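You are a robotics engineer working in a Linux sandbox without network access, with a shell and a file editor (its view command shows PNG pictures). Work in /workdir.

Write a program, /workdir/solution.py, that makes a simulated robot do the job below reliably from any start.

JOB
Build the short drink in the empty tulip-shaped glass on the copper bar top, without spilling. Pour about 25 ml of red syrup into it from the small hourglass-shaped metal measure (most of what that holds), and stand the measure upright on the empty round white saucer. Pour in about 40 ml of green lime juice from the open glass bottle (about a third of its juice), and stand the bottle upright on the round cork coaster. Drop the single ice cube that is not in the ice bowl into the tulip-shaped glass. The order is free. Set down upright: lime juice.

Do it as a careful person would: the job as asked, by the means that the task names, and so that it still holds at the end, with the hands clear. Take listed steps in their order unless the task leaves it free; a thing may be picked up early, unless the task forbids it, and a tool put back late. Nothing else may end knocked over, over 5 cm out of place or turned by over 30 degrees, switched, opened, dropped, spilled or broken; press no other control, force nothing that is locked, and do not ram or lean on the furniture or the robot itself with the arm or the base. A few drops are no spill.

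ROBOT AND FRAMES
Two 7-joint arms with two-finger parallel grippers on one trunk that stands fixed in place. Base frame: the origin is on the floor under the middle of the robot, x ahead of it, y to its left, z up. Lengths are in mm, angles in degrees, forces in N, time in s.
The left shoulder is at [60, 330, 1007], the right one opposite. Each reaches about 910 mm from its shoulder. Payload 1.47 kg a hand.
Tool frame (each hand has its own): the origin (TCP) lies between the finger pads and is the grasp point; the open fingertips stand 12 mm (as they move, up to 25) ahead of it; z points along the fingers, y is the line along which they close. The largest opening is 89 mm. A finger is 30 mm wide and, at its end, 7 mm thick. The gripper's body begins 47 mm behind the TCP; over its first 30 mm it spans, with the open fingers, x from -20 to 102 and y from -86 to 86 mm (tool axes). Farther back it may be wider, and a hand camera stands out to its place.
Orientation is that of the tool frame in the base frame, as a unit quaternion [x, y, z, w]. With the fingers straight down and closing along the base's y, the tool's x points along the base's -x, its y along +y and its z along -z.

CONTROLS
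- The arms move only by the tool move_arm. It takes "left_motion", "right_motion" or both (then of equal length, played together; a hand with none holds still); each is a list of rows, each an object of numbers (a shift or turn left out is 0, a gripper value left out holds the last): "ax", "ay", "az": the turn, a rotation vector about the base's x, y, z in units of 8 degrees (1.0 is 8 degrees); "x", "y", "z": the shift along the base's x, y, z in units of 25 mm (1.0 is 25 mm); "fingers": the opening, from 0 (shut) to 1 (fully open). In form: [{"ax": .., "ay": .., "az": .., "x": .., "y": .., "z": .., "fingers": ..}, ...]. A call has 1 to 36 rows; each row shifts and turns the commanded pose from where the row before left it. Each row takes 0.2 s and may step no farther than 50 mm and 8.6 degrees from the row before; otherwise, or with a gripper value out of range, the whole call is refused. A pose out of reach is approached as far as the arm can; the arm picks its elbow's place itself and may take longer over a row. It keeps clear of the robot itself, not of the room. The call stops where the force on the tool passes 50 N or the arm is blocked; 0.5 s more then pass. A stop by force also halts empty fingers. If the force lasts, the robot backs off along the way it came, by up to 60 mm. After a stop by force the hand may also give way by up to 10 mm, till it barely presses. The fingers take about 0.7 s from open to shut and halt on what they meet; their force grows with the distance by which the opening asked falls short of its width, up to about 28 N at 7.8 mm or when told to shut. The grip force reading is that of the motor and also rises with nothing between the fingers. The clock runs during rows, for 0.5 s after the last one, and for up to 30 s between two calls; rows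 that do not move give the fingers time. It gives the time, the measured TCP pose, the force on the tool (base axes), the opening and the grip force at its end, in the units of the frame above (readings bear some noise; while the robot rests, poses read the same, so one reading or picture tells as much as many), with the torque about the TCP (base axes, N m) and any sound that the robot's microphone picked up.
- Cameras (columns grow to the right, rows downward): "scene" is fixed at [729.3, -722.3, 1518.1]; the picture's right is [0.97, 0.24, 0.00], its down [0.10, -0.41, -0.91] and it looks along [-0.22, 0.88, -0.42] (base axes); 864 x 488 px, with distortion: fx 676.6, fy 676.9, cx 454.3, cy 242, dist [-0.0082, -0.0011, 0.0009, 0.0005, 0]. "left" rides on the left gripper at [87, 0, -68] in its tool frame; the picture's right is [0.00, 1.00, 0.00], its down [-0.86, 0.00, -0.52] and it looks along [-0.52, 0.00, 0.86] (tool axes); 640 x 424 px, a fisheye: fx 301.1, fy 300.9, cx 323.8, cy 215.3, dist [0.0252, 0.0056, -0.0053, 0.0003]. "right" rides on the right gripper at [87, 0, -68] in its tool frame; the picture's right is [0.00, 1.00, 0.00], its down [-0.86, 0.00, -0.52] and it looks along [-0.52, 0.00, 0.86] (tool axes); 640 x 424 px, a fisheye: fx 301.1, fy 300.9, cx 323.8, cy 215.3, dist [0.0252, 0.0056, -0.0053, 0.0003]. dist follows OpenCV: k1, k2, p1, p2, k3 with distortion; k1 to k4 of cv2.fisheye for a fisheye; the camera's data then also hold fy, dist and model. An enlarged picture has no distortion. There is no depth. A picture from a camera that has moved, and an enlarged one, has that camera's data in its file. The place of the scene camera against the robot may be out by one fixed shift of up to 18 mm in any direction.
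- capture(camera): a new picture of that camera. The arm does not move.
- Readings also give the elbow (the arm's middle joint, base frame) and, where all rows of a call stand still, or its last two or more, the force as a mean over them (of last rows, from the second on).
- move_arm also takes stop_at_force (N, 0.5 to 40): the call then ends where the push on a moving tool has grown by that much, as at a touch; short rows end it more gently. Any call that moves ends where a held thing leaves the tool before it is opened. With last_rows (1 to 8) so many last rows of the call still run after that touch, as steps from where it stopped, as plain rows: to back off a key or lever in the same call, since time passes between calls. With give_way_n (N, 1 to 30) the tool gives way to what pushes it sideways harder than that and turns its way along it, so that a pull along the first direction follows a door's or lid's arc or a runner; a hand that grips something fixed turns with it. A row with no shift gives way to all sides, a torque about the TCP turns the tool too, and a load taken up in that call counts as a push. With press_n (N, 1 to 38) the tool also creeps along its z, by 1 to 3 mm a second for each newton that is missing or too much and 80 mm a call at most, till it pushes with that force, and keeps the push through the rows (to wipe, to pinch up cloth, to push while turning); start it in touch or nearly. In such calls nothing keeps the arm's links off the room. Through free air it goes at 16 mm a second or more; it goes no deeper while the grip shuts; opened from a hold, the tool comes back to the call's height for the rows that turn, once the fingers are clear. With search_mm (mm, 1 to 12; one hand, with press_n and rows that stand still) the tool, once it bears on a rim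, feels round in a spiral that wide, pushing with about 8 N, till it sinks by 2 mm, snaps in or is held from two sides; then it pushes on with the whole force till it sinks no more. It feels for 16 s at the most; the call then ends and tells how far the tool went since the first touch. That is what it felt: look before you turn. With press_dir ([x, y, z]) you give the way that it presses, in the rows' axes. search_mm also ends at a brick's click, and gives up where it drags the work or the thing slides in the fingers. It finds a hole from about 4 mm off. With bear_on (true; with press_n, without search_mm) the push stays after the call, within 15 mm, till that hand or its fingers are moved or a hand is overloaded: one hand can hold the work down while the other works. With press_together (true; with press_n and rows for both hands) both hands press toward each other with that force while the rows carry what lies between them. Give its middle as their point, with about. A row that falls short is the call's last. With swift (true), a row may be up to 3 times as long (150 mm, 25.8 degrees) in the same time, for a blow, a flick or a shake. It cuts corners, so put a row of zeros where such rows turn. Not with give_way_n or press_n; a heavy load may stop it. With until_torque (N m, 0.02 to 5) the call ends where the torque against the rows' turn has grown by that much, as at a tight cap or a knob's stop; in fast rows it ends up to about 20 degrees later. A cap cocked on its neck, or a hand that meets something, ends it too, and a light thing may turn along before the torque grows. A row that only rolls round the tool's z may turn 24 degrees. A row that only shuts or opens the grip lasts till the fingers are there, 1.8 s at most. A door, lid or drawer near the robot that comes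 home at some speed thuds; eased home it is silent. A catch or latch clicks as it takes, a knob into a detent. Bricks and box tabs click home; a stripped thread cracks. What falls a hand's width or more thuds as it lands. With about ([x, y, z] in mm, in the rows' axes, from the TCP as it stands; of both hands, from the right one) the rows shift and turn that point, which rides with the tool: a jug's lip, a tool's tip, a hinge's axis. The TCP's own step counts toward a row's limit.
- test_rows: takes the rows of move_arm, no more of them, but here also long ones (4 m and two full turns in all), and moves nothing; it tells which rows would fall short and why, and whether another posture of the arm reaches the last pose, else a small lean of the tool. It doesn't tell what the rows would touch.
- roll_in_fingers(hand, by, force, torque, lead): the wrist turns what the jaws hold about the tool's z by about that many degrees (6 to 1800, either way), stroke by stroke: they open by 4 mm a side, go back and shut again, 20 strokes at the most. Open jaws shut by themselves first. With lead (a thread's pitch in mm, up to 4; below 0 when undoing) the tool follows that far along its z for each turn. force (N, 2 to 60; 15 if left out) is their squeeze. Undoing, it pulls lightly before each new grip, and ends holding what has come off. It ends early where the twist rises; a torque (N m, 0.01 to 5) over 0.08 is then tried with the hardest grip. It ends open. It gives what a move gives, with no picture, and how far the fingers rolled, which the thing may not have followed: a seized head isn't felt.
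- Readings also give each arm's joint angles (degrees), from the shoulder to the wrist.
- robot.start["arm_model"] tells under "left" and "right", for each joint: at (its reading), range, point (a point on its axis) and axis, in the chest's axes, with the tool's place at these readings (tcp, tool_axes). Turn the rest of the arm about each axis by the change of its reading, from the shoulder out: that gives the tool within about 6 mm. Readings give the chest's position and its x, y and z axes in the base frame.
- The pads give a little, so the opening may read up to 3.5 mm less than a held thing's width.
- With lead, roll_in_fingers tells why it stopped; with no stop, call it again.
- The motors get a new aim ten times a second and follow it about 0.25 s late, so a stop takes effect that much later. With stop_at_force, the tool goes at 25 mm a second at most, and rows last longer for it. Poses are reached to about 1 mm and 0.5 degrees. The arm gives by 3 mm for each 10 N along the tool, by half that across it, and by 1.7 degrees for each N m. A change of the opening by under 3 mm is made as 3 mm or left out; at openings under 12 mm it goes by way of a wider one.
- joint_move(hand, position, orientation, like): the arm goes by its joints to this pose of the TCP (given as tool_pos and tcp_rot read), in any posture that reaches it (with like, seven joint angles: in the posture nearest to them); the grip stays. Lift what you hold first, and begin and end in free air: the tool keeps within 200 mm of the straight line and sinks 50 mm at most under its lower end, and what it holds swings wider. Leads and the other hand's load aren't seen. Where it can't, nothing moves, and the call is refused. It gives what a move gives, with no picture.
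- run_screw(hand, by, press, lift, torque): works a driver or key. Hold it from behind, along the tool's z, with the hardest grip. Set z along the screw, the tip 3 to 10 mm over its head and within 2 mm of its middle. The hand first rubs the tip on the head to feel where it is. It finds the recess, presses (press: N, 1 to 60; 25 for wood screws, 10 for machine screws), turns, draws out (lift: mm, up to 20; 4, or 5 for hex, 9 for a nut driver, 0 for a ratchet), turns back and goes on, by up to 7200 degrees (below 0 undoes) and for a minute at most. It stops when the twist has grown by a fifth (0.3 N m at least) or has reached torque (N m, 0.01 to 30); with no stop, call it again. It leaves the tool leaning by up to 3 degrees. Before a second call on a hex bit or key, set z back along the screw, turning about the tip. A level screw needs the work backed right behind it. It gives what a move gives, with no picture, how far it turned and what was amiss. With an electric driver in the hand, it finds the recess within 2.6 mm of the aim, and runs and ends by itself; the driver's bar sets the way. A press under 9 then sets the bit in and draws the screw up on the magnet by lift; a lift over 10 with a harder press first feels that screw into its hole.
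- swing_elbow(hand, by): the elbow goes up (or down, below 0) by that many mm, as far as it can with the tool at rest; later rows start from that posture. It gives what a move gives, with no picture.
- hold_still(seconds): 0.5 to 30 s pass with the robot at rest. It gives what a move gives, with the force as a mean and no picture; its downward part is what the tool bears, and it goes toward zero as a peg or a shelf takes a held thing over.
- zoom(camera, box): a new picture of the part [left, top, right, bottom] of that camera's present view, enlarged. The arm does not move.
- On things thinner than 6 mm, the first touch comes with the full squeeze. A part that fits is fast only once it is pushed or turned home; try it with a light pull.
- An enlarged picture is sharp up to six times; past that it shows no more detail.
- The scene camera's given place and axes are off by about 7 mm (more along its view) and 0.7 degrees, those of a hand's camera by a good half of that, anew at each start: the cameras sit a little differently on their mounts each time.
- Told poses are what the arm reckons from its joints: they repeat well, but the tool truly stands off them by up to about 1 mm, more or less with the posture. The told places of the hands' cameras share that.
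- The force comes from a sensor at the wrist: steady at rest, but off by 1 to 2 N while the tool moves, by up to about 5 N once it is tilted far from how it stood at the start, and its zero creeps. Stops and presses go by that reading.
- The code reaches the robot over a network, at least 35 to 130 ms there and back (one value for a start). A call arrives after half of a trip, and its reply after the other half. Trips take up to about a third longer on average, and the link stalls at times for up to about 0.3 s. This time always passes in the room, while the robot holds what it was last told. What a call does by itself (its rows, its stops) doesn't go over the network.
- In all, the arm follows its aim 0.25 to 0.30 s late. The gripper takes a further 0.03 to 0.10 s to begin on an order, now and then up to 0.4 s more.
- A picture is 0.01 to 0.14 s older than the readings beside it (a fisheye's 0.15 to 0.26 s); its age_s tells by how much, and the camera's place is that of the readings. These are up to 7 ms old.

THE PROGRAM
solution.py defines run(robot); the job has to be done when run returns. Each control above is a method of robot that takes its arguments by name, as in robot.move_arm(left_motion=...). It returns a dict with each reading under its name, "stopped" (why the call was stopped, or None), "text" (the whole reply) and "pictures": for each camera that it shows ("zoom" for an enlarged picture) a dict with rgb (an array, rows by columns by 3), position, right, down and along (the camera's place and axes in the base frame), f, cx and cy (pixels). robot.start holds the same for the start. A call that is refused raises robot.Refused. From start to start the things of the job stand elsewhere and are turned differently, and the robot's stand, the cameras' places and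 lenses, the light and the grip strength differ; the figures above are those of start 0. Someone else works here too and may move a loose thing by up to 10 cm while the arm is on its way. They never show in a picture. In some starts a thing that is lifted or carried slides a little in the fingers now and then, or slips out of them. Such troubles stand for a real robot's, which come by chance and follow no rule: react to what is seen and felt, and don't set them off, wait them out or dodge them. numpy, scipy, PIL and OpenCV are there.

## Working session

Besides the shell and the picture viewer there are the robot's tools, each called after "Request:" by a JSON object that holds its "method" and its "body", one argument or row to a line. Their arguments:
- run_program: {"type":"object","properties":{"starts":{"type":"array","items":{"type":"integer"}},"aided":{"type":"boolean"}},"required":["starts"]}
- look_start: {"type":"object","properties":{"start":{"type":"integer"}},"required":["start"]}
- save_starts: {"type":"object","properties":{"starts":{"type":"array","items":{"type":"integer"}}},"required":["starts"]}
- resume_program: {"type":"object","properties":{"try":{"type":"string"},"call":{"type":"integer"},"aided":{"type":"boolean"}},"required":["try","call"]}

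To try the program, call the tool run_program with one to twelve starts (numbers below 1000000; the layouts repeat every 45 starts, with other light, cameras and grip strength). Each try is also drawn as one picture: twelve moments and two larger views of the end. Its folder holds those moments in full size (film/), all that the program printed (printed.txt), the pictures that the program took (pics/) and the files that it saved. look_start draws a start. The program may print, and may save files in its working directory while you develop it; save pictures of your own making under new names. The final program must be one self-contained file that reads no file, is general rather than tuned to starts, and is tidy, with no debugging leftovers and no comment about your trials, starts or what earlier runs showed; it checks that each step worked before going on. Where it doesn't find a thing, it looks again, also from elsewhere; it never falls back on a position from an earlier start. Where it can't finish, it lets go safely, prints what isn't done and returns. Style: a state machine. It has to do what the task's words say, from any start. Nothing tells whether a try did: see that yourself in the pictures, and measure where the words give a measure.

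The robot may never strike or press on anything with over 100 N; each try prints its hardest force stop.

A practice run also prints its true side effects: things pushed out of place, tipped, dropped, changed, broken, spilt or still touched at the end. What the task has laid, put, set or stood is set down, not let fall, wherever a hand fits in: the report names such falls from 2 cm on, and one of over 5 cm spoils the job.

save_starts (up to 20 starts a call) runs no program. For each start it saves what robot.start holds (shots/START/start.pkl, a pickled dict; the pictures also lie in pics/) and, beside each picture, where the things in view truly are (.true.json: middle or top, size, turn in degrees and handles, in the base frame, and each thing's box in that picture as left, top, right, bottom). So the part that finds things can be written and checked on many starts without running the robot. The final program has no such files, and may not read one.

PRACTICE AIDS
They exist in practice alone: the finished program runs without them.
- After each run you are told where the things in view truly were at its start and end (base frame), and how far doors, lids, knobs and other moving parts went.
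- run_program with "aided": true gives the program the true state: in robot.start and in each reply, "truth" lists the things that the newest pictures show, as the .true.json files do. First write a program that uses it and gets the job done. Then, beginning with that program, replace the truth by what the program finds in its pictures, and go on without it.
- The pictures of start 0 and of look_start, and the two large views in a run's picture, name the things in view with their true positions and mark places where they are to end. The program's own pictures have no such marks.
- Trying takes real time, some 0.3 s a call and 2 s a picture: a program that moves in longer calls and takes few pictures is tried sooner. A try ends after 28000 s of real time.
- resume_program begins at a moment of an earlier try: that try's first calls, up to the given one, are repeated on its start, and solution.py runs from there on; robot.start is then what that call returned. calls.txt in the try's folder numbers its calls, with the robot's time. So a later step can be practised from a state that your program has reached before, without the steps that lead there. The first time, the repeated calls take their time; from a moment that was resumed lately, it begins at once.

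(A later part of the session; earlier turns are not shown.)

```bash
cd /workdir && ls parts dev && grep -n "0.25 if name" parts/*.py && diff -r parts /tmp/parts_v3; wc -l parts/*.py
```

```text
dev:
base.py
build.py
cam.py
carve.py
carve2.py
crop.py
draw.py
env.py
hull.py
ikfit.py
kin.py
last.sh
lay.py
lay2.py
links.pkl
mont.py
nullfit.py
nullfit2.py
offjob.py
offplan.py
offreal.py
p.py
shots.py
solution_clean_v1.py
solution_clean_v2.py
solution_clean_v3.py
static.py
variant.json
verify.py
x_common.py
x_drip.py
x_e1.py
x_e2.py
x_e3.py
x_exp.py
x_from.py
x_hand.py
x_inj.py
x_inj2.py
x_job.py
x_lean.py
x_lift.py
x_lift2.py
x_null.py
x_pour.py
x_resume1.py
x_shoot.py
x_stop.py
x_syr.py

parts:
a_head.py
b_things.py
c_arm.py
d_plan.py
e_rig.py
f_view.py
g_survey.py
h_scout.py
i_job.py
parts/f_view.py:188:    if match < (0.25 if name == "glass" else 0.16) or aside > slack:
diff -r parts/b_things.py /tmp/parts_v3/b_things.py
8c8
<     clear: bool = False     # of clear glass, so that its foot is lost among other edges while it stands
---
>     plain_foot: bool = True     # whether its foot shows as one clear line
59c59
<     def lines(self, eye, standing):
---
>     def lines(self, eye):
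62c62
<         for z, radius in [self.outside[-1]] + ([] if self.clear and standing else [self.outside[0]]):
---
>         for z, radius in (self.outside[-1], self.outside[0])[:1 + self.plain_foot]:
93c93
<     def lines(self, eye, standing):
---
>     def lines(self, eye):
105c105
<                    ((9.5, 20), (14, 28), (22, 32), (40, 29.5), (68, 23), (86, 25), (110, 33.3)), clear=True),
---
>                    ((9.5, 20), (14, 28), (22, 32), (40, 29.5), (68, 23), (86, 25), (110, 33.3)), plain_foot=False),
108c108
<                     ((5, 33.3), (79, 33.3), (148, 20.3), (155, 22), (169, 22)), clear=True),
---
>                     ((5, 33.3), (79, 33.3), (148, 20.3), (155, 22), (169, 22))),
diff -r parts/f_view.py /tmp/parts_v3/f_view.py
152c152
<     points, directions = SHAPES[name].lines((view.position - foot) @ rot, standing=foot[2] < TABLE + 20.0)
---
>     points, directions = SHAPES[name].lines((view.position - foot) @ rot)
diff -r parts/g_survey.py /tmp/parts_v3/g_survey.py
17c17
<     "glass": Look((110, 34), ((105, 20, COPPER),), 0.22),
---
>     "glass": Look((110, 34), ((105, 20, COPPER),), 0.24),
19c19
<     "bottle": Look((169, 24), ((169, 14, COPPER), (14, 18, LIME)), 0.19),
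---
>     "bottle": Look((169, 24), ((169, 14, COPPER), (14, 18, LIME)), 0.17),
    91 parts/a_head.py
   164 parts/b_things.py
   225 parts/c_arm.py
   377 parts/d_plan.py
   199 parts/e_rig.py
   255 parts/f_view.py
   156 parts/g_survey.py
   100 parts/h_scout.py
   395 parts/i_job.py
  1962 total
```

```bash
cd /workdir && cat parts/a_head.py parts/b_things.py parts/f_view.py
```

```text
"""Builds a short drink: syrup from the measure, lime juice from the bottle, one ice cube.

The hand cameras survey the bar top, a sampling planner picks the arm, the grasp and the way
for each step, and the free hand watches the level in the glass while the other one pours.
Lengths are in mm, volumes in ml, angles in degrees (joint angles in radians).
"""
import heapq
import itertools
from contextlib import suppress
from dataclasses import dataclass, replace
from enum import Enum, auto
from functools import cached_property

import cv2
import numpy as np
from scipy import ndimage, optimize
from scipy.spatial import cKDTree
from scipy.spatial.distance import cdist
from scipy.spatial.transform import Rotation

HANDS = ("left", "right")
OTHER = dict(zip(HANDS, HANDS[::-1]))
TABLE = 940.0                       # height of the bar top
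TABLE_FRONT = 310.0                 # nothing of the bar lies nearer to the robot
TALLEST = 265.0                     # nothing on the bar top is taller
STAND_HEIGHT = 6.0                  # of the coaster, and of the well of the saucer
UP = np.array([0.0, 0.0, 1.0])
MAX_OPENING = 89.0


class Trouble(Exception):
    """A step did not work out."""


class NoWay(Trouble):
    """No free way was found for an arm."""


# ---------------------------------------------------------------- geometry

def unit(v):
    return v / np.linalg.norm(v, axis=-1, keepdims=True)


def heading(yaw, pitch=0.0):
    """Unit vectors with this compass direction that point `pitch` below the level."""
    a, p = np.broadcast_arrays(np.radians(yaw), np.radians(pitch))
    return np.stack([np.cos(a) * np.cos(p), np.sin(a) * np.cos(p), -np.sin(p)], -1)


def bearing(v):
    return np.degrees(np.arctan2(v[..., 1], v[..., 0]))


def wrap(angle):
    return (angle + 180.0) % 360.0 - 180.0


def tool_axes(yaw, pitch):
    """Tool orientation: fingers along the heading, closing level, camera on top."""
    z, x = heading(yaw, pitch), heading(yaw, np.asarray(pitch) - 90.0)
    return np.stack([x, np.cross(z, x), z], -1)


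def turn(rotvec):
    """Rotation matrices of rotation vectors given in degrees."""
    rotvec = np.asarray(rotvec, float)
    flat = Rotation.from_rotvec(rotvec.reshape(-1, 3), degrees=True).as_matrix()
    return flat.reshape(rotvec.shape + (3,))


def turn_between(start, end):
    """Rotation vectors (degrees, base axes) that take one orientation to the other."""
    m = end @ np.swapaxes(start, -1, -2)
    return Rotation.from_matrix(m.reshape(-1, 3, 3)).as_rotvec(degrees=True).reshape(m.shape[:-1])


def apply(matrix, v):
    return (matrix @ v[..., None])[..., 0]


def as_balls(centres, radii):
    """A list of balls (x, y, z, radius)."""
    return np.concatenate([centres, np.broadcast_to(radii, centres.shape[:-1])[..., None]], -1).reshape(-1, 4)


def on_table(xy, height=0.0):
    xy = np.asarray(xy, float)
    return np.concatenate([xy, (np.zeros(xy.shape[:-1]) + TABLE + height)[..., None]], -1)


# ---------------------------------------------------------------- the things of the job

@dataclass(frozen=True)
class Shape:
    """A thing that is round about its upright axis; profiles are (height, radius) pairs."""
    outside: tuple
    inside: tuple = ()
    clear: bool = False     # of clear glass, so that its foot is lost among other edges while it stands

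    @property
    def height(self):
        return self.outside[-1][0]

    @property
    def radius(self):
        return max(r for _, r in self.outside)

    @property
    def rim(self):
        return self.outside[-1][1]

    def radius_at(self, z):
        return np.interp(z, *np.transpose(self.outside))

    def bore_at(self, z):
        return np.interp(z, *np.transpose(self.inside))

    def _slices(self):
        edges = np.linspace(self.inside[0][0], self.height, 401)
        z = (edges[1:] + edges[:-1]) / 2
        return edges, z, self.bore_at(z), edges[1] - edges[0]

    def volume_at(self, level):
        edges, _, r, dz = self._slices()
        return np.interp(level, edges, np.r_[0, np.cumsum(np.pi * r * r * dz)]) / 1000

    def holds(self, tilt):
        """What stays inside at this tilt."""
        _, z, r, dz = self._slices()
        slope = np.tan(np.radians(np.clip(tilt, 0.01, 89.99)))
        dry = np.clip((self.inside[-1][1] - (self.height - z) / slope) / r, -1, 1)
        return float(np.sum(r * r * (np.arccos(dry) - dry * np.sqrt(1 - dry * dry))) * dz / 1000)

    def tilt_for(self, volume):
        """The tilt at which this much stays inside."""
        tilts = np.arange(90.0, -0.1, -0.25)
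        return float(np.interp(volume, [self.holds(t) for t in tilts], tilts))

    def skin(self, spacing, around):
        """Points on the outside, from the middle of the foot, with the axis as z."""
        z = np.linspace(0, self.height, int(np.ceil(self.height / spacing)) + 1)[:, None, None]
        rings = self.radius_at(z) * heading(np.arange(around) * 360.0 / around) + z * UP
        return np.r_[np.zeros((1, 3)), rings.reshape(-1, 3)]

    def ring(self, z):
        """Points round the outside at this height."""
        return self.radius_at(z) * heading(np.arange(0, 360, 45.0)) + z * UP

    def lines(self, eye, standing):
        """Points and directions of the lines that it shows to an eye: its rim, its foot and its two sides."""
        points, directions = [], []
        for z, radius in [self.outside[-1]] + ([] if self.clear and standing else [self.outside[0]]):
            angles = np.linspace(0, 360, int(2.5 * radius), endpoint=False)
            points.append(radius * heading(angles) + z * UP)
            directions.append(heading(angles + 90.0))
        z = np.arange(2.0, self.height - 1.0, 3.0)
        radius, slope = self.radius_at(z), self.radius_at(z + 0.5) - self.radius_at(z - 0.5)
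        cosine = (radius + slope * (eye[2] - z)) / np.hypot(*eye[:2])
        z, radius, slope, cosine = (values[np.abs(cosine) < 0.9, None] for values in (z, radius, slope, cosine))
        for side in (-1, 1):
            out = heading(bearing(eye) + side * np.degrees(np.arccos(cosine[:, 0])))
            points.append(radius * out + z * UP)
            directions.append(slope * out + UP)
        return np.concatenate(points), np.concatenate(directions)

    @cached_property
    def _distances(self):
        out, z = np.meshgrid(np.arange(200.0), np.arange(300.0), indexing="ij")
        free = (z > self.height) | (out > self.radius_at(z))
        cavity = (z > self.inside[0][0]) & (out < self.bore_at(z) - 0.5) if self.inside else False
        return [ndimage.distance_transform_edt(mask).astype(np.float32) for mask in (free, free | cavity)]

    def distance(self, foot, points, hollow=False):
        """How far points are from this thing, as a solid or as a vessel, with its foot at that place."""
        out = np.hypot(points[..., 0] - foot[0], points[..., 1] - foot[1])
        return self._distances[hollow][np.minimum(out + 0.5, 199).astype(np.int32),
                                       np.clip(points[..., 2] - foot[2] + 0.5, 0, 299).astype(np.int32)]


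class Cube(Shape):
    """A cube, which counts as round where only the room that it takes matters."""

    def lines(self, eye, standing):
        half, steps = self.height / 2, np.linspace(-0.8, 0.8, 12)[:, None]
        points, directions = [], []
        for a, b in itertools.combinations(np.r_[np.eye(3), -np.eye(3)], 2):
            if a @ b == 0 and max((eye - half * UP) @ a, (eye - half * UP) @ b) > half:
                points.append(half * (UP + a + b + steps * np.cross(a, b)))
                directions.append(np.tile(np.cross(a, b), (len(steps), 1)))
        return np.concatenate(points), np.concatenate(directions)


SHAPES = {
    "glass": Shape(((0, 23), (6, 24), (12, 30), (22, 34), (40, 31.5), (68, 25), (86, 27), (110, 35)),
                   ((9.5, 20), (14, 28), (22, 32), (40, 29.5), (68, 23), (86, 25), (110, 33.3)), clear=True),
    "measure": Shape(((0, 19.5), (31, 9), (34, 9), (88, 22)), ((35, 8.2), (88, 21.2))),
    "bottle": Shape(((0, 35.5), (79, 35.5), (148, 22.5), (155, 25), (169, 25)),
                    ((5, 33.3), (79, 33.3), (148, 20.3), (155, 22), (169, 22)), clear=True),
    "cube": Cube(((0, 17), (25, 17))),
    "coaster": Shape(((0, 50), (6, 50))),
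    "saucer": Shape(((0, 35), (20, 75)), ((6, 31), (20, 72))),
}


@dataclass(frozen=True)
class Grip:
    """A way to hold a thing. Pairs are ranges that the planner draws from."""
    lowest: tuple       # height on the thing of the lower edge of the pads
    pitch: tuple        # how far the fingers point below the level
    ahead: tuple        # how far the thing's axis lies ahead of the TCP
    opening: tuple      # of the fingers on their way in
    width: float        # of the thing between the pads
    cost: tuple         # of choosing it, at the least and at the most pitch
    suits: bool = True  # whether the thing's task can be done in this hold, or it can only be moved


@dataclass(frozen=True)
class Pour:
    """What is poured from a vessel, and how."""
    amount: float
    slack: float        # by which it may fall short
    most_tilt: float
    pause_tilt: float   # at which it is held while the drink is gauged
    sides: dict         # ways that it may be tipped, from the heading of the fingers, with their costs
    lip_path: tuple     # (tilt, how far the lip is then short of the middle of the glass) pairs


@dataclass(frozen=True)
class Task:
    """Where a thing is to go, and how it can be held."""
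    stand: str
    stand_heights: tuple    # range for the height of its foot, over that of the stand, when it is let go
    stand_slack: float      # how far from the middle of the stand it may be put
    sag: float              # room kept under it, in case it sinks in the fingers
    grips: tuple


POURS = {
    "measure": Pour(25.0, 6.0, 62.0, 0.0, {0.0: 0.0, -20.0: 0.7, 20.0: 0.7, -50.0: 5.0, 50.0: 5.0},
                    ((0, 0), (25, -3), (40, 0), (62, 8))),
    "bottle": Pour(40.0, 3.5, 94.0, 79.0, {-90.0: 0.0, 90.0: 0.0}, ((0, 10), (90, 10))),
}
TASKS = {
    "cube": Task("glass", (88.0, 112.0), 0.0, 0.0, (
        Grip((8, 8), (45, 90), (10, 14), (46, 64), 26.0, (0, 0)),)),
    "measure": Task("saucer", (6.0, 6.0), 4.0, 0.0, (
        Grip((18.5, 18.5), (17, 28), (5, 12), (40, 66), 27.0, (0, 2)),          # by the waist
        Grip((18.5, 18.5), (28, 40), (5, 12), (40, 66), 27.0, (2, 6)),          # steeper, where it may come to lean
        Grip((64, 66), (8, 70), (7, 13), (58, 72), 43.0, (12, 12)),             # by the rim
        Grip((66, 66), (60, 90), (6, 12), (58, 72), 43.0, (13, 13), False))),
    "bottle": Task("coaster", (6.0, 6.0), 8.0, 30.0, (
        Grip((38, 48), (9, 25), (4, 9), (89, 89), 71.0, (0, 0)),                # by the body
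        Grip((132, 132), (0, 90), (4, 11), (66, 80), 50.0, (1, 1), False))),    # by the neck
}
# ---------------------------------------------------------------- pictures

GRAIN = 1.2                             # pixels to a mm, at the most, at which outlines are sought
CUBE_SHARE = 0.12                       # of the top of the drink that a floating cube covers at least
MENISCUS = 1.5                          # the drink stands this much higher at the wall of the glass


class View:
    """A picture with the place and lens of its camera, and the parts of it that the robot hides."""

    def __init__(self, picture, camera, balls):
        self.camera, self.rgb = camera, picture["rgb"]
        self.told = np.array(picture["position"]), np.array([picture[axis] for axis in ("right", "down", "along")])
        self.position, self.axes = self.told
        self.focal = np.array([picture["f"], picture.get("fy", picture["f"])])
        self.centre = np.array([picture["cx"], picture["cy"]])
        self.fisheye = picture.get("model") == "fisheye"
        self.dist = np.array(picture.get("dist", np.zeros(5)), float)
        self.balls = balls

    @property
    def logs(self):
        return cv2.LUT(self.rgb, np.log(np.arange(12.0, 268.0, dtype=np.float32)))

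    def mount(self, error):
        """Corrects the told pose by a turn (degrees) and a shift, both in the camera's own axes."""
        position, axes = self.told
        self.position, self.axes = position + error[3:] @ axes, turn(error[:3]).T @ axes
        return self

    def project(self, points):
        local = (points - self.position) @ self.axes.T
        off = np.maximum(np.hypot(local[..., 0], local[..., 1]), 1e-9)
        if self.fisheye:
            angle = np.minimum(np.arctan2(off, local[..., 2]), 1.5)
            reach = angle * np.polyval(np.r_[self.dist[3::-1], 1.0], angle * angle)
        else:
            slope = np.minimum(off / np.maximum(local[..., 2], 1e-9), 2.0)
            reach = slope * np.polyval(np.r_[self.dist[1::-1], 1.0], slope * slope)
        return local[..., :2] * (reach / off)[..., None] * self.focal + self.centre

    def rays(self, pixels):
        """Directions of pixels in the camera's own axes."""
        flat = (pixels - self.centre) / self.focal
        angle = reach = np.maximum(np.linalg.norm(flat, axis=-1, keepdims=True), 1e-9)
        for _ in range(5 * self.fisheye):
            angle = reach / np.polyval(np.r_[self.dist[3::-1], 1.0], angle * angle)
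        angle = angle if self.fisheye else np.arctan(reach)
        return np.concatenate([flat * np.sin(angle) / reach, np.cos(angle)], -1)

    def on_plane(self, rays, height=0.0):
        rays = rays @ self.axes
        return self.position + rays * (TABLE + height - self.position[2]) / rays[..., 2:]

    @cached_property
    def clear(self):
        """1 where the picture shows the room, 0 where one of the balls or the edge of the lens hides it."""
        (rows, columns), balls = self.rgb.shape[:2], self.balls
        rays = self.rays(np.stack(np.meshgrid(np.arange(0.5, columns, 2), np.arange(0.5, rows, 2)), -1))
        local = (balls[:, :3] - self.position) @ self.axes.T
        away = np.linalg.norm(local, axis=1)
        outside = away > balls[:, 3] + 5.0
        limits = np.sqrt(1 - (balls[outside, 3] / away[outside]) ** 2)
        clear = (rays @ unit(local[outside]).T < limits).all(-1) & (rays[..., 2] > np.cos(np.radians(58.0)))
        if self.camera in HANDS:
            clear &= rays[..., 1] < 0.6 * rays[..., 2]      # the body of the gripper
        return cv2.resize(clear.astype(np.uint8), (columns, rows))

    def shows(self, points):
        return self.sample(self.clear, points) > 0

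    def sample(self, image, points):
        """Values of an image of this view at points in the room; 0 outside of it."""
        pixels = self.project(points).astype(np.float32)
        return cv2.remap(image, pixels.reshape(len(pixels), -1, 2), None, cv2.INTER_LINEAR).reshape(
            points.shape[:-1] + image.shape[2:])


def blur(image, sigma):
    return cv2.GaussianBlur(image, (0, 0), sigma)


def edge_field(logs):
    """Edges as vectors at twice the angle of their normal, nearly 1 long where they stand out."""
    logs = blur(logs, 0.6)
    across, along = cv2.Sobel(logs, -1, 0, 1, scale=0.125), cv2.Sobel(logs, -1, 1, 0, scale=0.125)
    parts = across ** 2 - along ** 2, 2 * across * along, across ** 2 + along ** 2
    tensor = blur(np.stack([part.mean(-1) for part in parts], -1), 0.8)
    return tensor[..., :2] / (tensor[..., 2] + 0.7 * blur(tensor[..., 2], 3.5) + 0.016 ** 2)[..., None]


def plane_grid(low, high, cell):
    """Points on the bar top; x grows with the row and y with the column."""
    return on_table(np.stack(np.meshgrid(*(np.arange(a, b, cell) for a, b in zip(low, high)), indexing="ij"), -1))


def mount_errors(views):
    """How each hand camera sits off its told pose, from the pattern of the bar top seen from many places."""
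    cell, half, reach = 1.5, 16, 10
    grid = plane_grid((TABLE_FRONT, -650.0), (1050.0, 650.0), cell)
    margin = half + reach
    rows, columns = np.mgrid[margin:grid.shape[0] - margin:20, margin:grid.shape[1] - margin:20].reshape(2, -1)
    errors, sizes = np.zeros((2, 6)), np.array([0.4, 0.4, 0.4, 4.0, 4.0, 4.0])
    for _ in range(2):
        patterns, merits, sightings = [], [], []
        for view in views:
            view.mount(errors[HANDS.index(view.camera)])
            grey = view.sample(view.logs.mean(-1), grid)
            pattern = blur(grey, 1.0) - blur(grey, 4.0)
            patterns.append(pattern / np.sqrt(blur(pattern ** 2, 5.0) + 1e-5))
            whole = ndimage.minimum_filter(view.shows(grid) & (np.abs(pattern) < 0.12), 2 * half + 1)
            merits.append(whole[rows, columns] * unit(view.position - grid[rows, columns])[:, 2])
        for row, column, merit in zip(rows, columns, np.transpose(merits)):
            first, *others = np.argsort(-merit)[:max((merit > 0.55).sum(), 1)]
            patch = patterns[first][row - half:row + half + 1, column - half:column + half + 1]
            for other in others:
                window = patterns[other][row - margin:row + margin + 1, column - margin:column + margin + 1]
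                match, shift = peak(cv2.matchTemplate(window, patch, cv2.TM_CCOEFF_NORMED))
                if match > 0.55:
                    spot = grid[row, column]
                    sightings += [(first, spot), (other, spot + np.r_[cell * (shift - reach), 0.0])]
        if len(sightings) < 60:
            raise Trouble("the bar top shows too little pattern")
        index, spots = (np.array(part) for part in zip(*sightings))
        rays = {i: (spots[index == i] - view.position) @ view.axes.T for i, view in enumerate(views)}

        def misfit(x):
            for i, view in enumerate(views):
                spots[index == i] = view.mount(x.reshape(2, 6)[HANDS.index(view.camera)]).on_plane(rays[i])
            return np.r_[(spots[::2] - spots[1::2])[:, :2].ravel(), (x.reshape(2, 6) / sizes).ravel()]

        for scale in (3.0, 0.7):
            fit = optimize.least_squares(misfit, errors.ravel(), loss="cauchy", f_scale=scale)
            errors = fit.x.reshape(2, 6)
    return dict(zip(HANDS, errors))


def peak(scores):
    """The highest score and its place, to a fraction of a cell."""
    index = np.array(np.unravel_index(np.argmax(scores), scores.shape))
    top, place = scores[tuple(index)], index.astype(float)
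    for axis, step in enumerate(np.eye(scores.ndim, dtype=int)):
        if 0 < index[axis] < scores.shape[axis] - 1:
            before, after = scores[tuple(index - step)], scores[tuple(index + step)]
            place[axis] += (after - before) / (4 * top - 2 * before - 2 * after + 1e-9)
    return float(top), place


def outline_match(view, name, feet, rots):
    """How well a picture shows the lines of a thing in each of these nearby poses, and what share is in sight."""
    foot, rot = feet[len(feet) // 2], rots[len(rots) // 2]
    points, directions = SHAPES[name].lines((view.position - foot) @ rot, standing=foot[2] < TABLE + 20.0)
    spots = foot + points @ rot.T
    run = view.project(spots + 0.1 * directions @ rot.T) - view.project(spots)
    twice = 2 * np.arctan2(-run[:, 1], run[:, 0])
    shrink = min(1.0, GRAIN * np.linalg.norm(spots.mean(0) - view.position) / view.focal[0])
    edges = cv2.resize(edge_field(cv2.resize(view.logs, None, fx=shrink, fy=shrink, interpolation=cv2.INTER_AREA)),
                       view.clear.shape[::-1])
    seen = view.shows(spots[None])[0]
    if not seen.any():
        return np.zeros(len(feet)), 0.0
    found = view.sample(edges, feet[:, None] + points[seen] @ np.swapaxes(rots, 1, 2))
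    return (found[..., 0] * np.cos(twice[seen]) + found[..., 1] * np.sin(twice[seen])).mean(1), seen.mean()


def fit_pose(views, name, pose_of, spans):
    """The parameters, within these (reach, step) spans, of the pose that the pictures show best, and its match."""
    axes = [step * np.arange(-round(reach / step), round(reach / step) + 1) for reach, step in spans]
    grid = np.stack(np.meshgrid(*axes, indexing="ij"), -1)
    matches, shares = zip(*(outline_match(view, name, *pose_of(grid.reshape(-1, len(spans)))) for view in views))
    match, index = peak((np.dot(shares, matches) / max(sum(shares), 0.3)).reshape(grid.shape[:-1]))
    return grid.reshape(-1, len(spans))[0] + index * [step for _, step in spans], match


def fit_standing(views, name, foot, yaw=0.0, reach=9.0, yaw_reach=12.0):
    """The foot and the turn of a thing that stands near this place, and how well the pictures show it there."""
    def pose_of(x):
        return foot + x * [1.0, 1.0, 0.0], turn((yaw + x[:, 2:]) * UP)

    x, match = fit_pose(views, name, pose_of, [(reach, 1.0), (reach, 1.0), (yaw_reach * (name == "cube"), 3.0)])
    return foot + x * [1.0, 1.0, 0.0], yaw + x[2], match


def confirm(view, name, foot, yaw=0.0, slack=8.0):
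    """The foot and the turn of a thing as the picture shows it; Trouble if it is not in line with this place."""
    fitted, yaw, match = fit_standing([view], name, foot, yaw, reach=18.0, yaw_reach=18.0)
    aside = np.linalg.norm(np.cross(fitted - foot, unit(foot - view.position)))
    if match < (0.25 if name == "glass" else 0.16) or aside > slack:
        raise Trouble(f"the {name} is not seen where it was")
    return fitted, yaw


def fit_sunk(view, name, foot):
    """How far a vessel that is held upright hangs under this place of its foot; 0 unless the picture shows it."""
    middle, aside = 15.0, np.cross(UP, heading(bearing(foot - view.position)))

    def pose_of(x):
        return foot - (middle + x[:, :1]) * UP + x[:, 1:] * aside, np.tile(np.eye(3), (len(x), 1, 1))

    x, match = fit_pose([view], name, pose_of, [(24.0, 1.5), (6.0, 1.5)])
    return middle + x[0] if match > 0.2 else 0.0


class Gauge:
    """Reads the level of the drink off the far wall of the glass, in pictures that are all taken from one place."""

    HEIGHTS = np.arange(8.0, 56.0, 0.1)
    DEPTH = np.array([1.0, -3.0, 1.0])      # weights of log colours: the drink is redder and darker than the copper

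    def __init__(self, view, glass):
        shape, heights = SHAPES["glass"], self.HEIGHTS[:, None, None]
        arc = heading(bearing(glass - view.position) + np.linspace(-60.0, 60.0, 61))
        self.glass, self.wall = glass, glass + heights * UP + shape.bore_at(np.maximum(heights, 17.0)) * arc
        rays = view.position - self.wall
        at_rim = np.linalg.norm((self.wall - glass + rays * (shape.height - heights) / rays[..., 2:])[..., :2], axis=-1)
        self.in_sight = (at_rim < shape.rim - 2.0) | (at_rim > shape.rim + 12.0)     # not hidden by the near rim
        self.first, self.level = self.colours(view), 0.0

    def find_level(self, last):
        """Seeks the top of the drink in the first picture; of several edges, the one nearest to its last level."""
        depth = self.first @ self.DEPTH
        edges = self.HEIGHTS[25:-25][np.percentile(depth[:-50] - depth[50:], 40, axis=1) > 0.2]
        if len(edges):
            self.level = self.edge(depth, edges[np.argmin(np.abs(edges - MENISCUS - last))], 3.5) - MENISCUS

    def colours(self, view):
        return view.sample(blur(view.logs, 1.2), self.wall)

    def edge(self, values, near, reach):
        """The height, near this one, at which values on the wall fall most steeply."""
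        slopes = np.maximum(ndimage.gaussian_filter1d(values, 5.0, axis=0, order=1), -0.06)
        rise = (slopes * self.in_sight).sum(1)
        return self.HEIGHTS[np.argmin(np.where(np.abs(self.HEIGHTS - near) < reach, rise, np.inf))]

    def follow(self, view):
        """Raises the level to the top of the band that has changed in colour since the first picture."""
        confirm(view, "glass", self.glass)
        change = self.colours(view) - self.first
        change -= np.median(change[-100:][self.in_sight[-100:]], 0)     # the camera sets its exposure anew
        change = np.maximum(np.abs(change).max(-1), np.abs(change @ self.DEPTH) / 2.0)
        votes = (np.minimum(change / 0.1 - 1, 1) * self.in_sight).mean(1) * (self.HEIGHTS > self.level + MENISCUS)
        if np.cumsum(votes).max() > 3.0:
            self.level = max(self.edge(change, self.HEIGHTS[np.argmax(np.cumsum(votes))], 1.5) - MENISCUS, self.level)


def drink_top(view, glass, level):
    """The log colours of the top of the drink."""
    radii = 24.0 * np.sqrt(np.linspace(0, 1, 12))[:, None, None]
    points = glass + level * UP + radii * heading(np.arange(0, 360, 10.0))
    return view.sample(blur(view.logs, 1.0), points).reshape(-1, 3)


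def cube_share(top):
    """How much of the top of the drink is pale, as it is where an ice cube floats."""
    return np.mean(top[:, 1] > np.percentile(top[:, 1], 20) + 0.5)
```

```bash
cd /workdir && cat parts/i_job.py
```

```text
# ---------------------------------------------------------------- one hold of a thing

class Hold:
    """Carries out one move: takes the thing up, carries it, tips it and lets it go, with the other hand watching."""

    def __init__(self, rig, scout, room, move):
        self.rig, self.scout, self.room = rig, scout, room
        self.name, self.pours, self.spot, self.hand, self.plan = move.name, move.pours, move.spot, move.hand, move.plan
        self.hint, self.watcher, self.origin = move.plan, OTHER[move.hand], room.things[move.name]
        self.pace = BRIMFUL if move.name == "measure" else STEADY
        self.width = None       # between the fingers, while the thing is off its support
        self.retreat = None     # the opening and the place that get the hand clear, while it is round a standing thing
        self.trail = []         # the places of its foot, and the headings of the hand, that it has been carried through

    def planner(self, effort=0.3):
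        room = replace(self.room, other=self.rig.outline(self.watcher))
        return Planner(self.rig.arms[self.hand], room, effort, self.hint)

    def present(self):
        """The plan, to be continued from where the arm is now."""
        place, rot = self.rig.pose(self.hand)
        return Batch(self.plan, q=self.rig.joints(self.hand)[None], cost=np.zeros(1),
                     at=place + self.plan["foot"] @ rot.T, yaw=bearing(rot[None, :, 1]) + 90.0)

    def replan(self, pours, spot):
        """Plans the rest of the move anew; tells whether there is a way."""
        for effort in (0.3, 1.5):
            planner, plans = self.planner(effort), self.present()
            plans = planner.set_downs(planner.pours(plans, self.name) if pours else plans, self.name, spot)
            if len(plans):
                self.plan = self.hint = plans.best()
                return True
        return False

    def reach(self):
        """Takes the open hand near the thing and makes sure that it is there."""
        plan, opening = self.plan, self.plan["opening"][0]
        self.rig.fingers(self.hand, opening, opening)
        self.rig.travel(self.hand, plan["ready_q"][0], self.planner().room)
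        foot, yaw = confirm(self.scout.capture(self.hand), self.name, self.origin, self.room.cube_yaw, 6.0)
        self.origin = self.room.things[self.name] = (self.origin + foot) / 2
        plan["grasp_yaw"] = plan["grasp_yaw"] + yaw - self.room.cube_yaw
        self.plan = self.planner().approaches(plan, self.name, self.rig.joints(self.hand))
        if not len(self.plan):
            raise NoWay(f"no free way in to the {self.name}")

    def grasp(self):
        place, rot = upright_pose(self.plan, self.origin, self.plan["grasp_yaw"])
        ready, opening, width = place + self.plan["way_in"], self.plan["opening"][0], self.plan["width"][0]
        self.retreat = opening, ready
        self.rig.glide(self.hand, ready, rot, CAREFUL)
        self.rig.glide(self.hand, place, rot, CAREFUL)
        self.rig.fingers(self.hand, *np.arange(min(width + 9.0, opening), width - 9.0, -3.2), 0.0, 0.0)
        if abs(self.rig.opening(self.hand) - width) > 5.0:
            raise Trouble(f"the fingers did not close on the {self.name}")
        self.width, self.retreat = self.rig.opening(self.hand), None
        self.trail.append((self.origin + HOVER * UP, self.plan["grasp_yaw"]))
        self.glide(place + HOVER * UP, rot, self.pace)

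    def glide(self, places, rots, pace):
        self.rig.glide(self.hand, places, rots, pace)
        if abs(self.rig.opening(self.hand) - self.width) > 5.0:
            raise Trouble(f"the {self.name} slipped in the fingers")

    def carry(self, step):
        """Carries the thing along a planned way, coming to rest at each corner."""
        places, rots = (np.concatenate(part) for part in zip(*carry_keys(self.plan, step)))
        for leg in (slice(1, 2), slice(2, 4), slice(4, 5)):
            self.glide(places[leg], rots[leg], self.pace)
            self.trail += zip(self.plan[step + "_feet"][0, leg], self.plan[step + "_yaws"].T[leg])

    def watch(self, name, heights, path=None, halt=0.0):
        """Has the other hand look at a thing at these heights; gives the thing's foot as that hand's camera has it.

        It keeps out of this arm's coming path, and sees past the arm both now and at a halt so far along that path.
        """
        arm, foot, postures = self.rig.arms[self.hand], self.room.things[name], self.rig.joints(self.hand)[None]
        if path:
            postures = np.r_[postures, arm.follow(postures, path[0][None], path[1][None])[0][0]]
        centres, radii, tcp, tool = arm.body(postures, self.rig.opening(self.hand))
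        load = tcp[:, None] + held_points(self.plan, self.name)[0] @ np.swapaxes(tool, 1, 2)
        halts = [0, round(halt * (len(postures) - 1))]
        balls = np.r_[as_balls(centres[halts], radii), as_balls(load[halts], 8.0)]
        outlines = np.concatenate([arm.outline(postures), as_balls(load.mean(1), 100.0)[:, None]], 1)[::4]
        targets = foot + np.concatenate([SHAPES[name].ring(height) for height in heights])
        self.scout.watch(self.watcher, targets, self.room.without(name, self.name), balls, outlines)
        return confirm(self.close_up(name), name, foot, slack=10.0)[0]

    def close_up(self, name):
        shape = SHAPES[name]
        return self.scout.close_up(self.watcher, self.room.things[name] + shape.height / 2 * UP, 40.0 + shape.radius)

    def rest_watcher(self):
        load = np.r_[self.rig.pose(self.hand)[0] + 30.0 * UP, 110.0]
        self.scout.rest(self.watcher, replace(self.scout.sky, other=np.r_[self.rig.outline(self.hand), [load]]))

    def check_sag(self):
        """Has the watching camera make sure that the vessel has not sunk in the fingers."""
        place, rot = self.rig.pose(self.hand)
        foot = place + rot @ self.plan["foot"][0]
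        view = self.scout.close_up(self.watcher, foot + SHAPES[self.name].height / 2 * UP, 130.0)
        sunk = fit_sunk(view, self.name, foot)
        if sunk > 8.0:
            self.plan["foot"] = self.plan["foot"] - sunk * UP @ rot
            raise Trouble(f"the {self.name} has sunk in the fingers")

    def tipped(self, tilts):
        places, rots = pour_poses(self.plan, self.name, self.room.things["glass"], tilts)
        return places[0], rots[0]

    def tip(self, start, end, pace):
        self.glide(*self.tipped(np.linspace(start, end, 13)[1:]), pace)

    def set_down(self):
        """Lowers the thing till it bears, and lets go."""
        place, rot = upright_pose(self.plan, self.plan["stand_at"], self.plan["stand_yaw"])
        self.rig.lower(self.hand, place[0], rot[0])
        self.let_go()

    def let_go(self):
        self.room.things[self.name] = self.plan["stand_at"][0]
        self.width, self.retreat = None, (self.plan["release"][0], self.rig.pose(self.hand)[0] + self.plan["way_out"])
        self.back_off()

    def back_off(self):
        (opening, place), width = self.retreat, self.rig.opening(self.hand)
        self.rig.fingers(self.hand, *np.minimum([width + 3.0, width + 7.0, opening, opening], opening))
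        self.retreat = None
        self.rig.glide(self.hand, place, self.rig.pose(self.hand)[1][None], CAREFUL)

    def put_back(self):
        """Takes the thing back the way that it came, higher if it has sunk in the fingers, and stands it down."""
        shape, width = SHAPES[self.name], self.rig.opening(self.hand)
        held_at = -self.plan["foot"][0] @ tool_axes(0.0, self.plan["pitch"][0])[2]
        heights = np.arange(held_at, shape.height)
        now_at = heights[np.argmin(np.abs(2 * shape.radius_at(heights) - width))]
        sunk = now_at - held_at if abs(width - self.width) > 3.0 else 0.0
        self.width = width
        self.rig.shift(self.hand, sunk * UP, self.pace)
        while self.trail:
            foot, yaw = self.trail[-1]
            self.glide(*upright_pose(self.plan, foot + sunk * UP, yaw), self.pace)
            self.trail.pop()
        self.plan.update(stand_at=self.origin[None], stand_yaw=self.plan["grasp_yaw"], release=self.plan["opening"],
                         way_out=self.plan["way_in"])
        self.set_down()

    def abandon(self):
        """Ends the move after a setback, with the hand empty and clear."""
        if self.width is not None:
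            self.rig.wait(1.0)
            if self.rig.opening(self.hand) > 12.0:
                self.rest_watcher()
                self.put_back()
            else:
                place = self.rig.pose(self.hand)[0]
                self.room.things[self.name] = on_table(self.present()["at"][0, :2])
                self.width, self.retreat = None, (self.plan["opening"][0], place + self.plan["way_in"])
        if self.retreat is not None:
            self.back_off()


# ---------------------------------------------------------------- the job

class State(Enum):
    SURVEY = auto()
    PLAN = auto()
    TAKE = auto()
    BRING = auto()
    POUR = auto()
    DELIVER = auto()
    STAND = auto()
    DROP = auto()
    RECOVER = auto()
    GIVE_UP = auto()
    DONE = auto()


class Job:
    """The state machine: each state is the method of that name, which gives the next state or raises Trouble."""

    MOST_SETBACKS = 7
    LEAST_FLOW = 7.5    # ml that a further degree of tilt gives at the least, once the juice runs

    def __init__(self, robot):
        self.rig = Rig(robot)
        self.scout = Scout(self.rig)
        self.room, self.moves, self.hold = None, [], None
        self.to_pour = {name: pour.amount for name, pour in POURS.items()}
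        self.to_stand = set(TASKS)
        self.level = 0.0        # of the drink, as it was last seen
        self.bases = {}         # the level at which each pour began

    def run(self):
        state, setbacks = State.SURVEY, 0
        while state is not State.DONE:
            try:
                state = getattr(self, state.name.lower())()
            except Trouble as trouble:
                print(f"Setback in state {state.name}: {trouble}.")
                setbacks += 4 if state in (State.SURVEY, State.PLAN) else 1
                state = State.RECOVER if setbacks < self.MOST_SETBACKS else State.GIVE_UP

    def survey(self):
        """Finds the things and the clutter, from other places again while something is missing."""
        last, found = self.room.things if self.room else {}, {}
        for scatter in (1.0, 2.0, 2.0):
            sweep = Sweep(self.scout.survey(scatter))
            for name in (name for name in LOOKS if not found.get(name)):
                let_go_in_glass = name == "cube" and name in last and np.hypot(*(last[name] - last["glass"])[:2]) < 40.0
                if let_go_in_glass and found["glass"] and sweep.cube_in(found["glass"][0], self.level):
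                    self.to_stand.discard(name)
                if name != "cube" or name in self.to_stand:
                    stands = [found[stand][0] for stand in ("coaster", "saucer") if name in POURS and found[stand]]
                    found[name] = sweep.find(name, stands, last.get(name))
                else:
                    found.pop(name, None)
            if all(found.values()):
                break
        else:
            raise Trouble("not found: " + ", ".join(name for name in found if not found[name]))
        things = {name: foot for name, (foot, _) in found.items()}
        self.room = Room(Room.field_of(sweep.clutter(things)), things, found.get("cube", (None, 0.0))[1])
        for name in POURS:
            stands = name not in self.to_pour and np.hypot(*(things[name] - things[TASKS[name].stand])[:2]) < 15.0
            self.to_stand = self.to_stand - {name} if stands else self.to_stand | {name}
        return State.PLAN if self.to_stand else State.DONE

    def plan(self):
        """Seeks the moves that do the rest of the job, harder and with less margin while it finds none."""
        resting = {hand: self.rig.outline(hand) for hand in HANDS}
        for effort in (1.0, 2.0, 2.5):
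            self.moves = plan_moves(self.rig.arms, self.room, resting, self.to_pour, self.to_stand, effort)
            if self.moves:
                return State.TAKE
            self.room = self.room.eased(4.0)
        raise NoWay("no way was found to do the job")

    def take(self):
        self.hold = Hold(self.rig, self.scout, self.room.eased(3.0), self.moves.pop(0))
        self.hold.reach()
        self.hold.grasp()
        return State.BRING if self.hold.pours else State.DELIVER

    def bring(self):
        """Brings the vessel to the glass, in a posture from which it can be tipped."""
        hold = self.hold
        for _ in range(3):
            if not hold.replan(True, hold.spot):
                break
            hold.carry("pour")
            if len(hold.planner().tips(hold.present(), hold.name)):
                return State.POUR
        raise NoWay(f"no way to pour from the {hold.name}")

    def pour(self):
        """Pours while the other hand's camera gauges the drink."""
        hold, pour = self.hold, POURS[self.hold.name]
        path = hold.tipped(np.linspace(0, pour.most_tilt, 13)[1:])
        glass = hold.watch("glass", (38.0, 60.0), path, pour.pause_tilt / pour.most_tilt)
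        if TASKS[hold.name].sag:
            hold.check_sag()
        (self.pour_syrup if hold.name == "measure" else self.pour_juice)(glass)
        short = self.to_pour.pop(hold.name)
        if short > pour.slack:
            print(f"Not done: tipped to its limit, the {hold.name} gave about {short:.0f} ml too little.")
        hold.pace = STEADY
        hold.rest_watcher()
        return State.DELIVER

    def start_gauge(self, glass):
        """Finds the level of the drink; one that differs from the last counts once it is seen a second time."""
        gauge, last = Gauge(self.hold.close_up("glass"), glass), self.level
        if self.bases:
            gauge.find_level(last)
        self.level = gauge.level or last
        if abs(gauge.level - last) > 4.0:
            raise Trouble("the level of the drink is not seen where it was")
        self.bases.setdefault(self.hold.name, gauge.level)
        self.book()
        return gauge

    def read_gauge(self, gauge):
        gauge.follow(self.hold.close_up("glass"))
        self.level = gauge.level
        self.book()

    def book(self):
        """Takes what the drink has gained off what is still to be poured."""
        name, glass = self.hold.name, SHAPES["glass"]
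        gained = glass.volume_at(self.level) - glass.volume_at(self.bases[name])
        self.to_pour[name] = min(self.to_pour[name], POURS[name].amount - gained)

    def pour_syrup(self, glass):
        """Tips the measure at a stroke, as syrup would creep down its side."""
        hold, shape, pour, gauge = self.hold, SHAPES["measure"], POURS["measure"], self.start_gauge(glass)
        keeps, tilt = shape.holds(0.0) - (pour.amount - self.to_pour["measure"]), 0.0
        while self.to_pour["measure"] > pour.slack and tilt < pour.most_tilt:
            keeps -= self.to_pour["measure"]
            tilt = min(shape.tilt_for(keeps) + 0.5, pour.most_tilt)
            try:
                self.rig.play(hold.hand, *hold.tipped(tilt * np.array([0.13, 0.42, 0.74, 1.0])), swift=True)
                self.rig.wait(1.5)
            finally:
                hold.tip(tilt, 0.0, BRISK)
            self.rig.wait(1.0)
            self.read_gauge(gauge)
            if self.level == 0:
                raise Trouble("the syrup does not show in the glass")

    def pour_juice(self, glass):
        """Tips the bottle in short pours, each a little farther, and gauges the drink at rest between them."""
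        hold, pour, tilt = self.hold, POURS["bottle"], 83.0
        try:
            hold.tip(0.0, pour.pause_tilt, STEADY)
            gauge, at_first = self.start_gauge(glass), self.to_pour["bottle"]
            while (due := self.to_pour["bottle"]) > pour.slack and tilt < pour.most_tilt:
                step = min(np.clip(due / 15.0, 0.5, 1.4), pour.most_tilt - tilt)
                tilt += step
                try:
                    hold.tip(pour.pause_tilt, tilt, GENTLE)
                    self.rig.wait(2.5)
                finally:
                    hold.tip(tilt, pour.pause_tilt, CAREFUL)
                if at_first - due > 5.0:
                    self.to_pour["bottle"] -= self.LEAST_FLOW * step
                self.read_gauge(gauge)
        finally:
            hold.tip(pour.pause_tilt, 0.0, BRISK)

    def deliver(self):
        """Carries the thing to over its stand, or a spot."""
        if not self.hold.replan(False, self.hold.spot):
            raise NoWay(f"no way on with the {self.hold.name}")
        self.hold.carry("stand")
        return State.DROP if self.hold.name == "cube" and self.hold.spot is None else State.STAND

    def stand(self):
        hold, stand = self.hold, TASKS[self.hold.name].stand
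        if hold.spot is None:
            hold.watch(stand, (SHAPES[stand].height,))
            hold.rest_watcher()
        hold.set_down()
        view = self.scout.capture(hold.hand)
        _, yaw = confirm(view, hold.name, self.room.things[hold.name], hold.plan["stand_yaw"][0], 14.0)
        if hold.name == "cube":
            self.room = replace(self.room, cube_yaw=yaw)
        return self.finish()

    def drop(self):
        hold = self.hold
        place, rot = upright_pose(hold.plan, hold.plan["stand_at"], hold.plan["stand_yaw"])
        places, rots = pose_path([(place, rot), (place + hold.plan["way_out"], rot)], [4])
        glass = hold.watch("glass", (38.0,), (places[0], rots[0]), 1.0)
        before = drink_top(hold.close_up("glass"), glass, self.level)
        hold.glide(place, rot, CAREFUL)
        hold.let_go()
        self.rig.wait(1.0)
        change = np.abs(drink_top(hold.close_up("glass"), glass, self.level) - before).max(1)
        if np.mean(change > 0.2) < CUBE_SHARE:
            raise Trouble("the cube does not show in the glass")
        del self.room.things["cube"]
        hold.rest_watcher()
        return self.finish()

    def finish(self):
        """Ends a move that has worked."""
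        if self.hold.spot is None:
            self.to_stand.remove(self.hold.name)
        self.hold = None
        self.rest()
        return State.TAKE if self.moves else State.DONE

    def rest(self):
        for hand in HANDS:
            self.scout.rest(hand, replace(self.room or self.scout.sky, other=self.rig.outline(OTHER[hand])))

    def recover(self):
        if self.hold:
            self.hold.abandon()
            self.hold = None
        self.rest()
        return State.SURVEY

    def give_up(self):
        with suppress(Trouble):
            self.recover()
        left = [f"pouring from the {name}" for name in self.to_pour]
        left += [f"getting the {name} to the {TASKS[name].stand}" for name in TASKS if name in self.to_stand]
        print("Not done: " + (", ".join(left) or "checking the result") + ".")
        return State.DONE


def run(robot):
    Job(robot).run()
```

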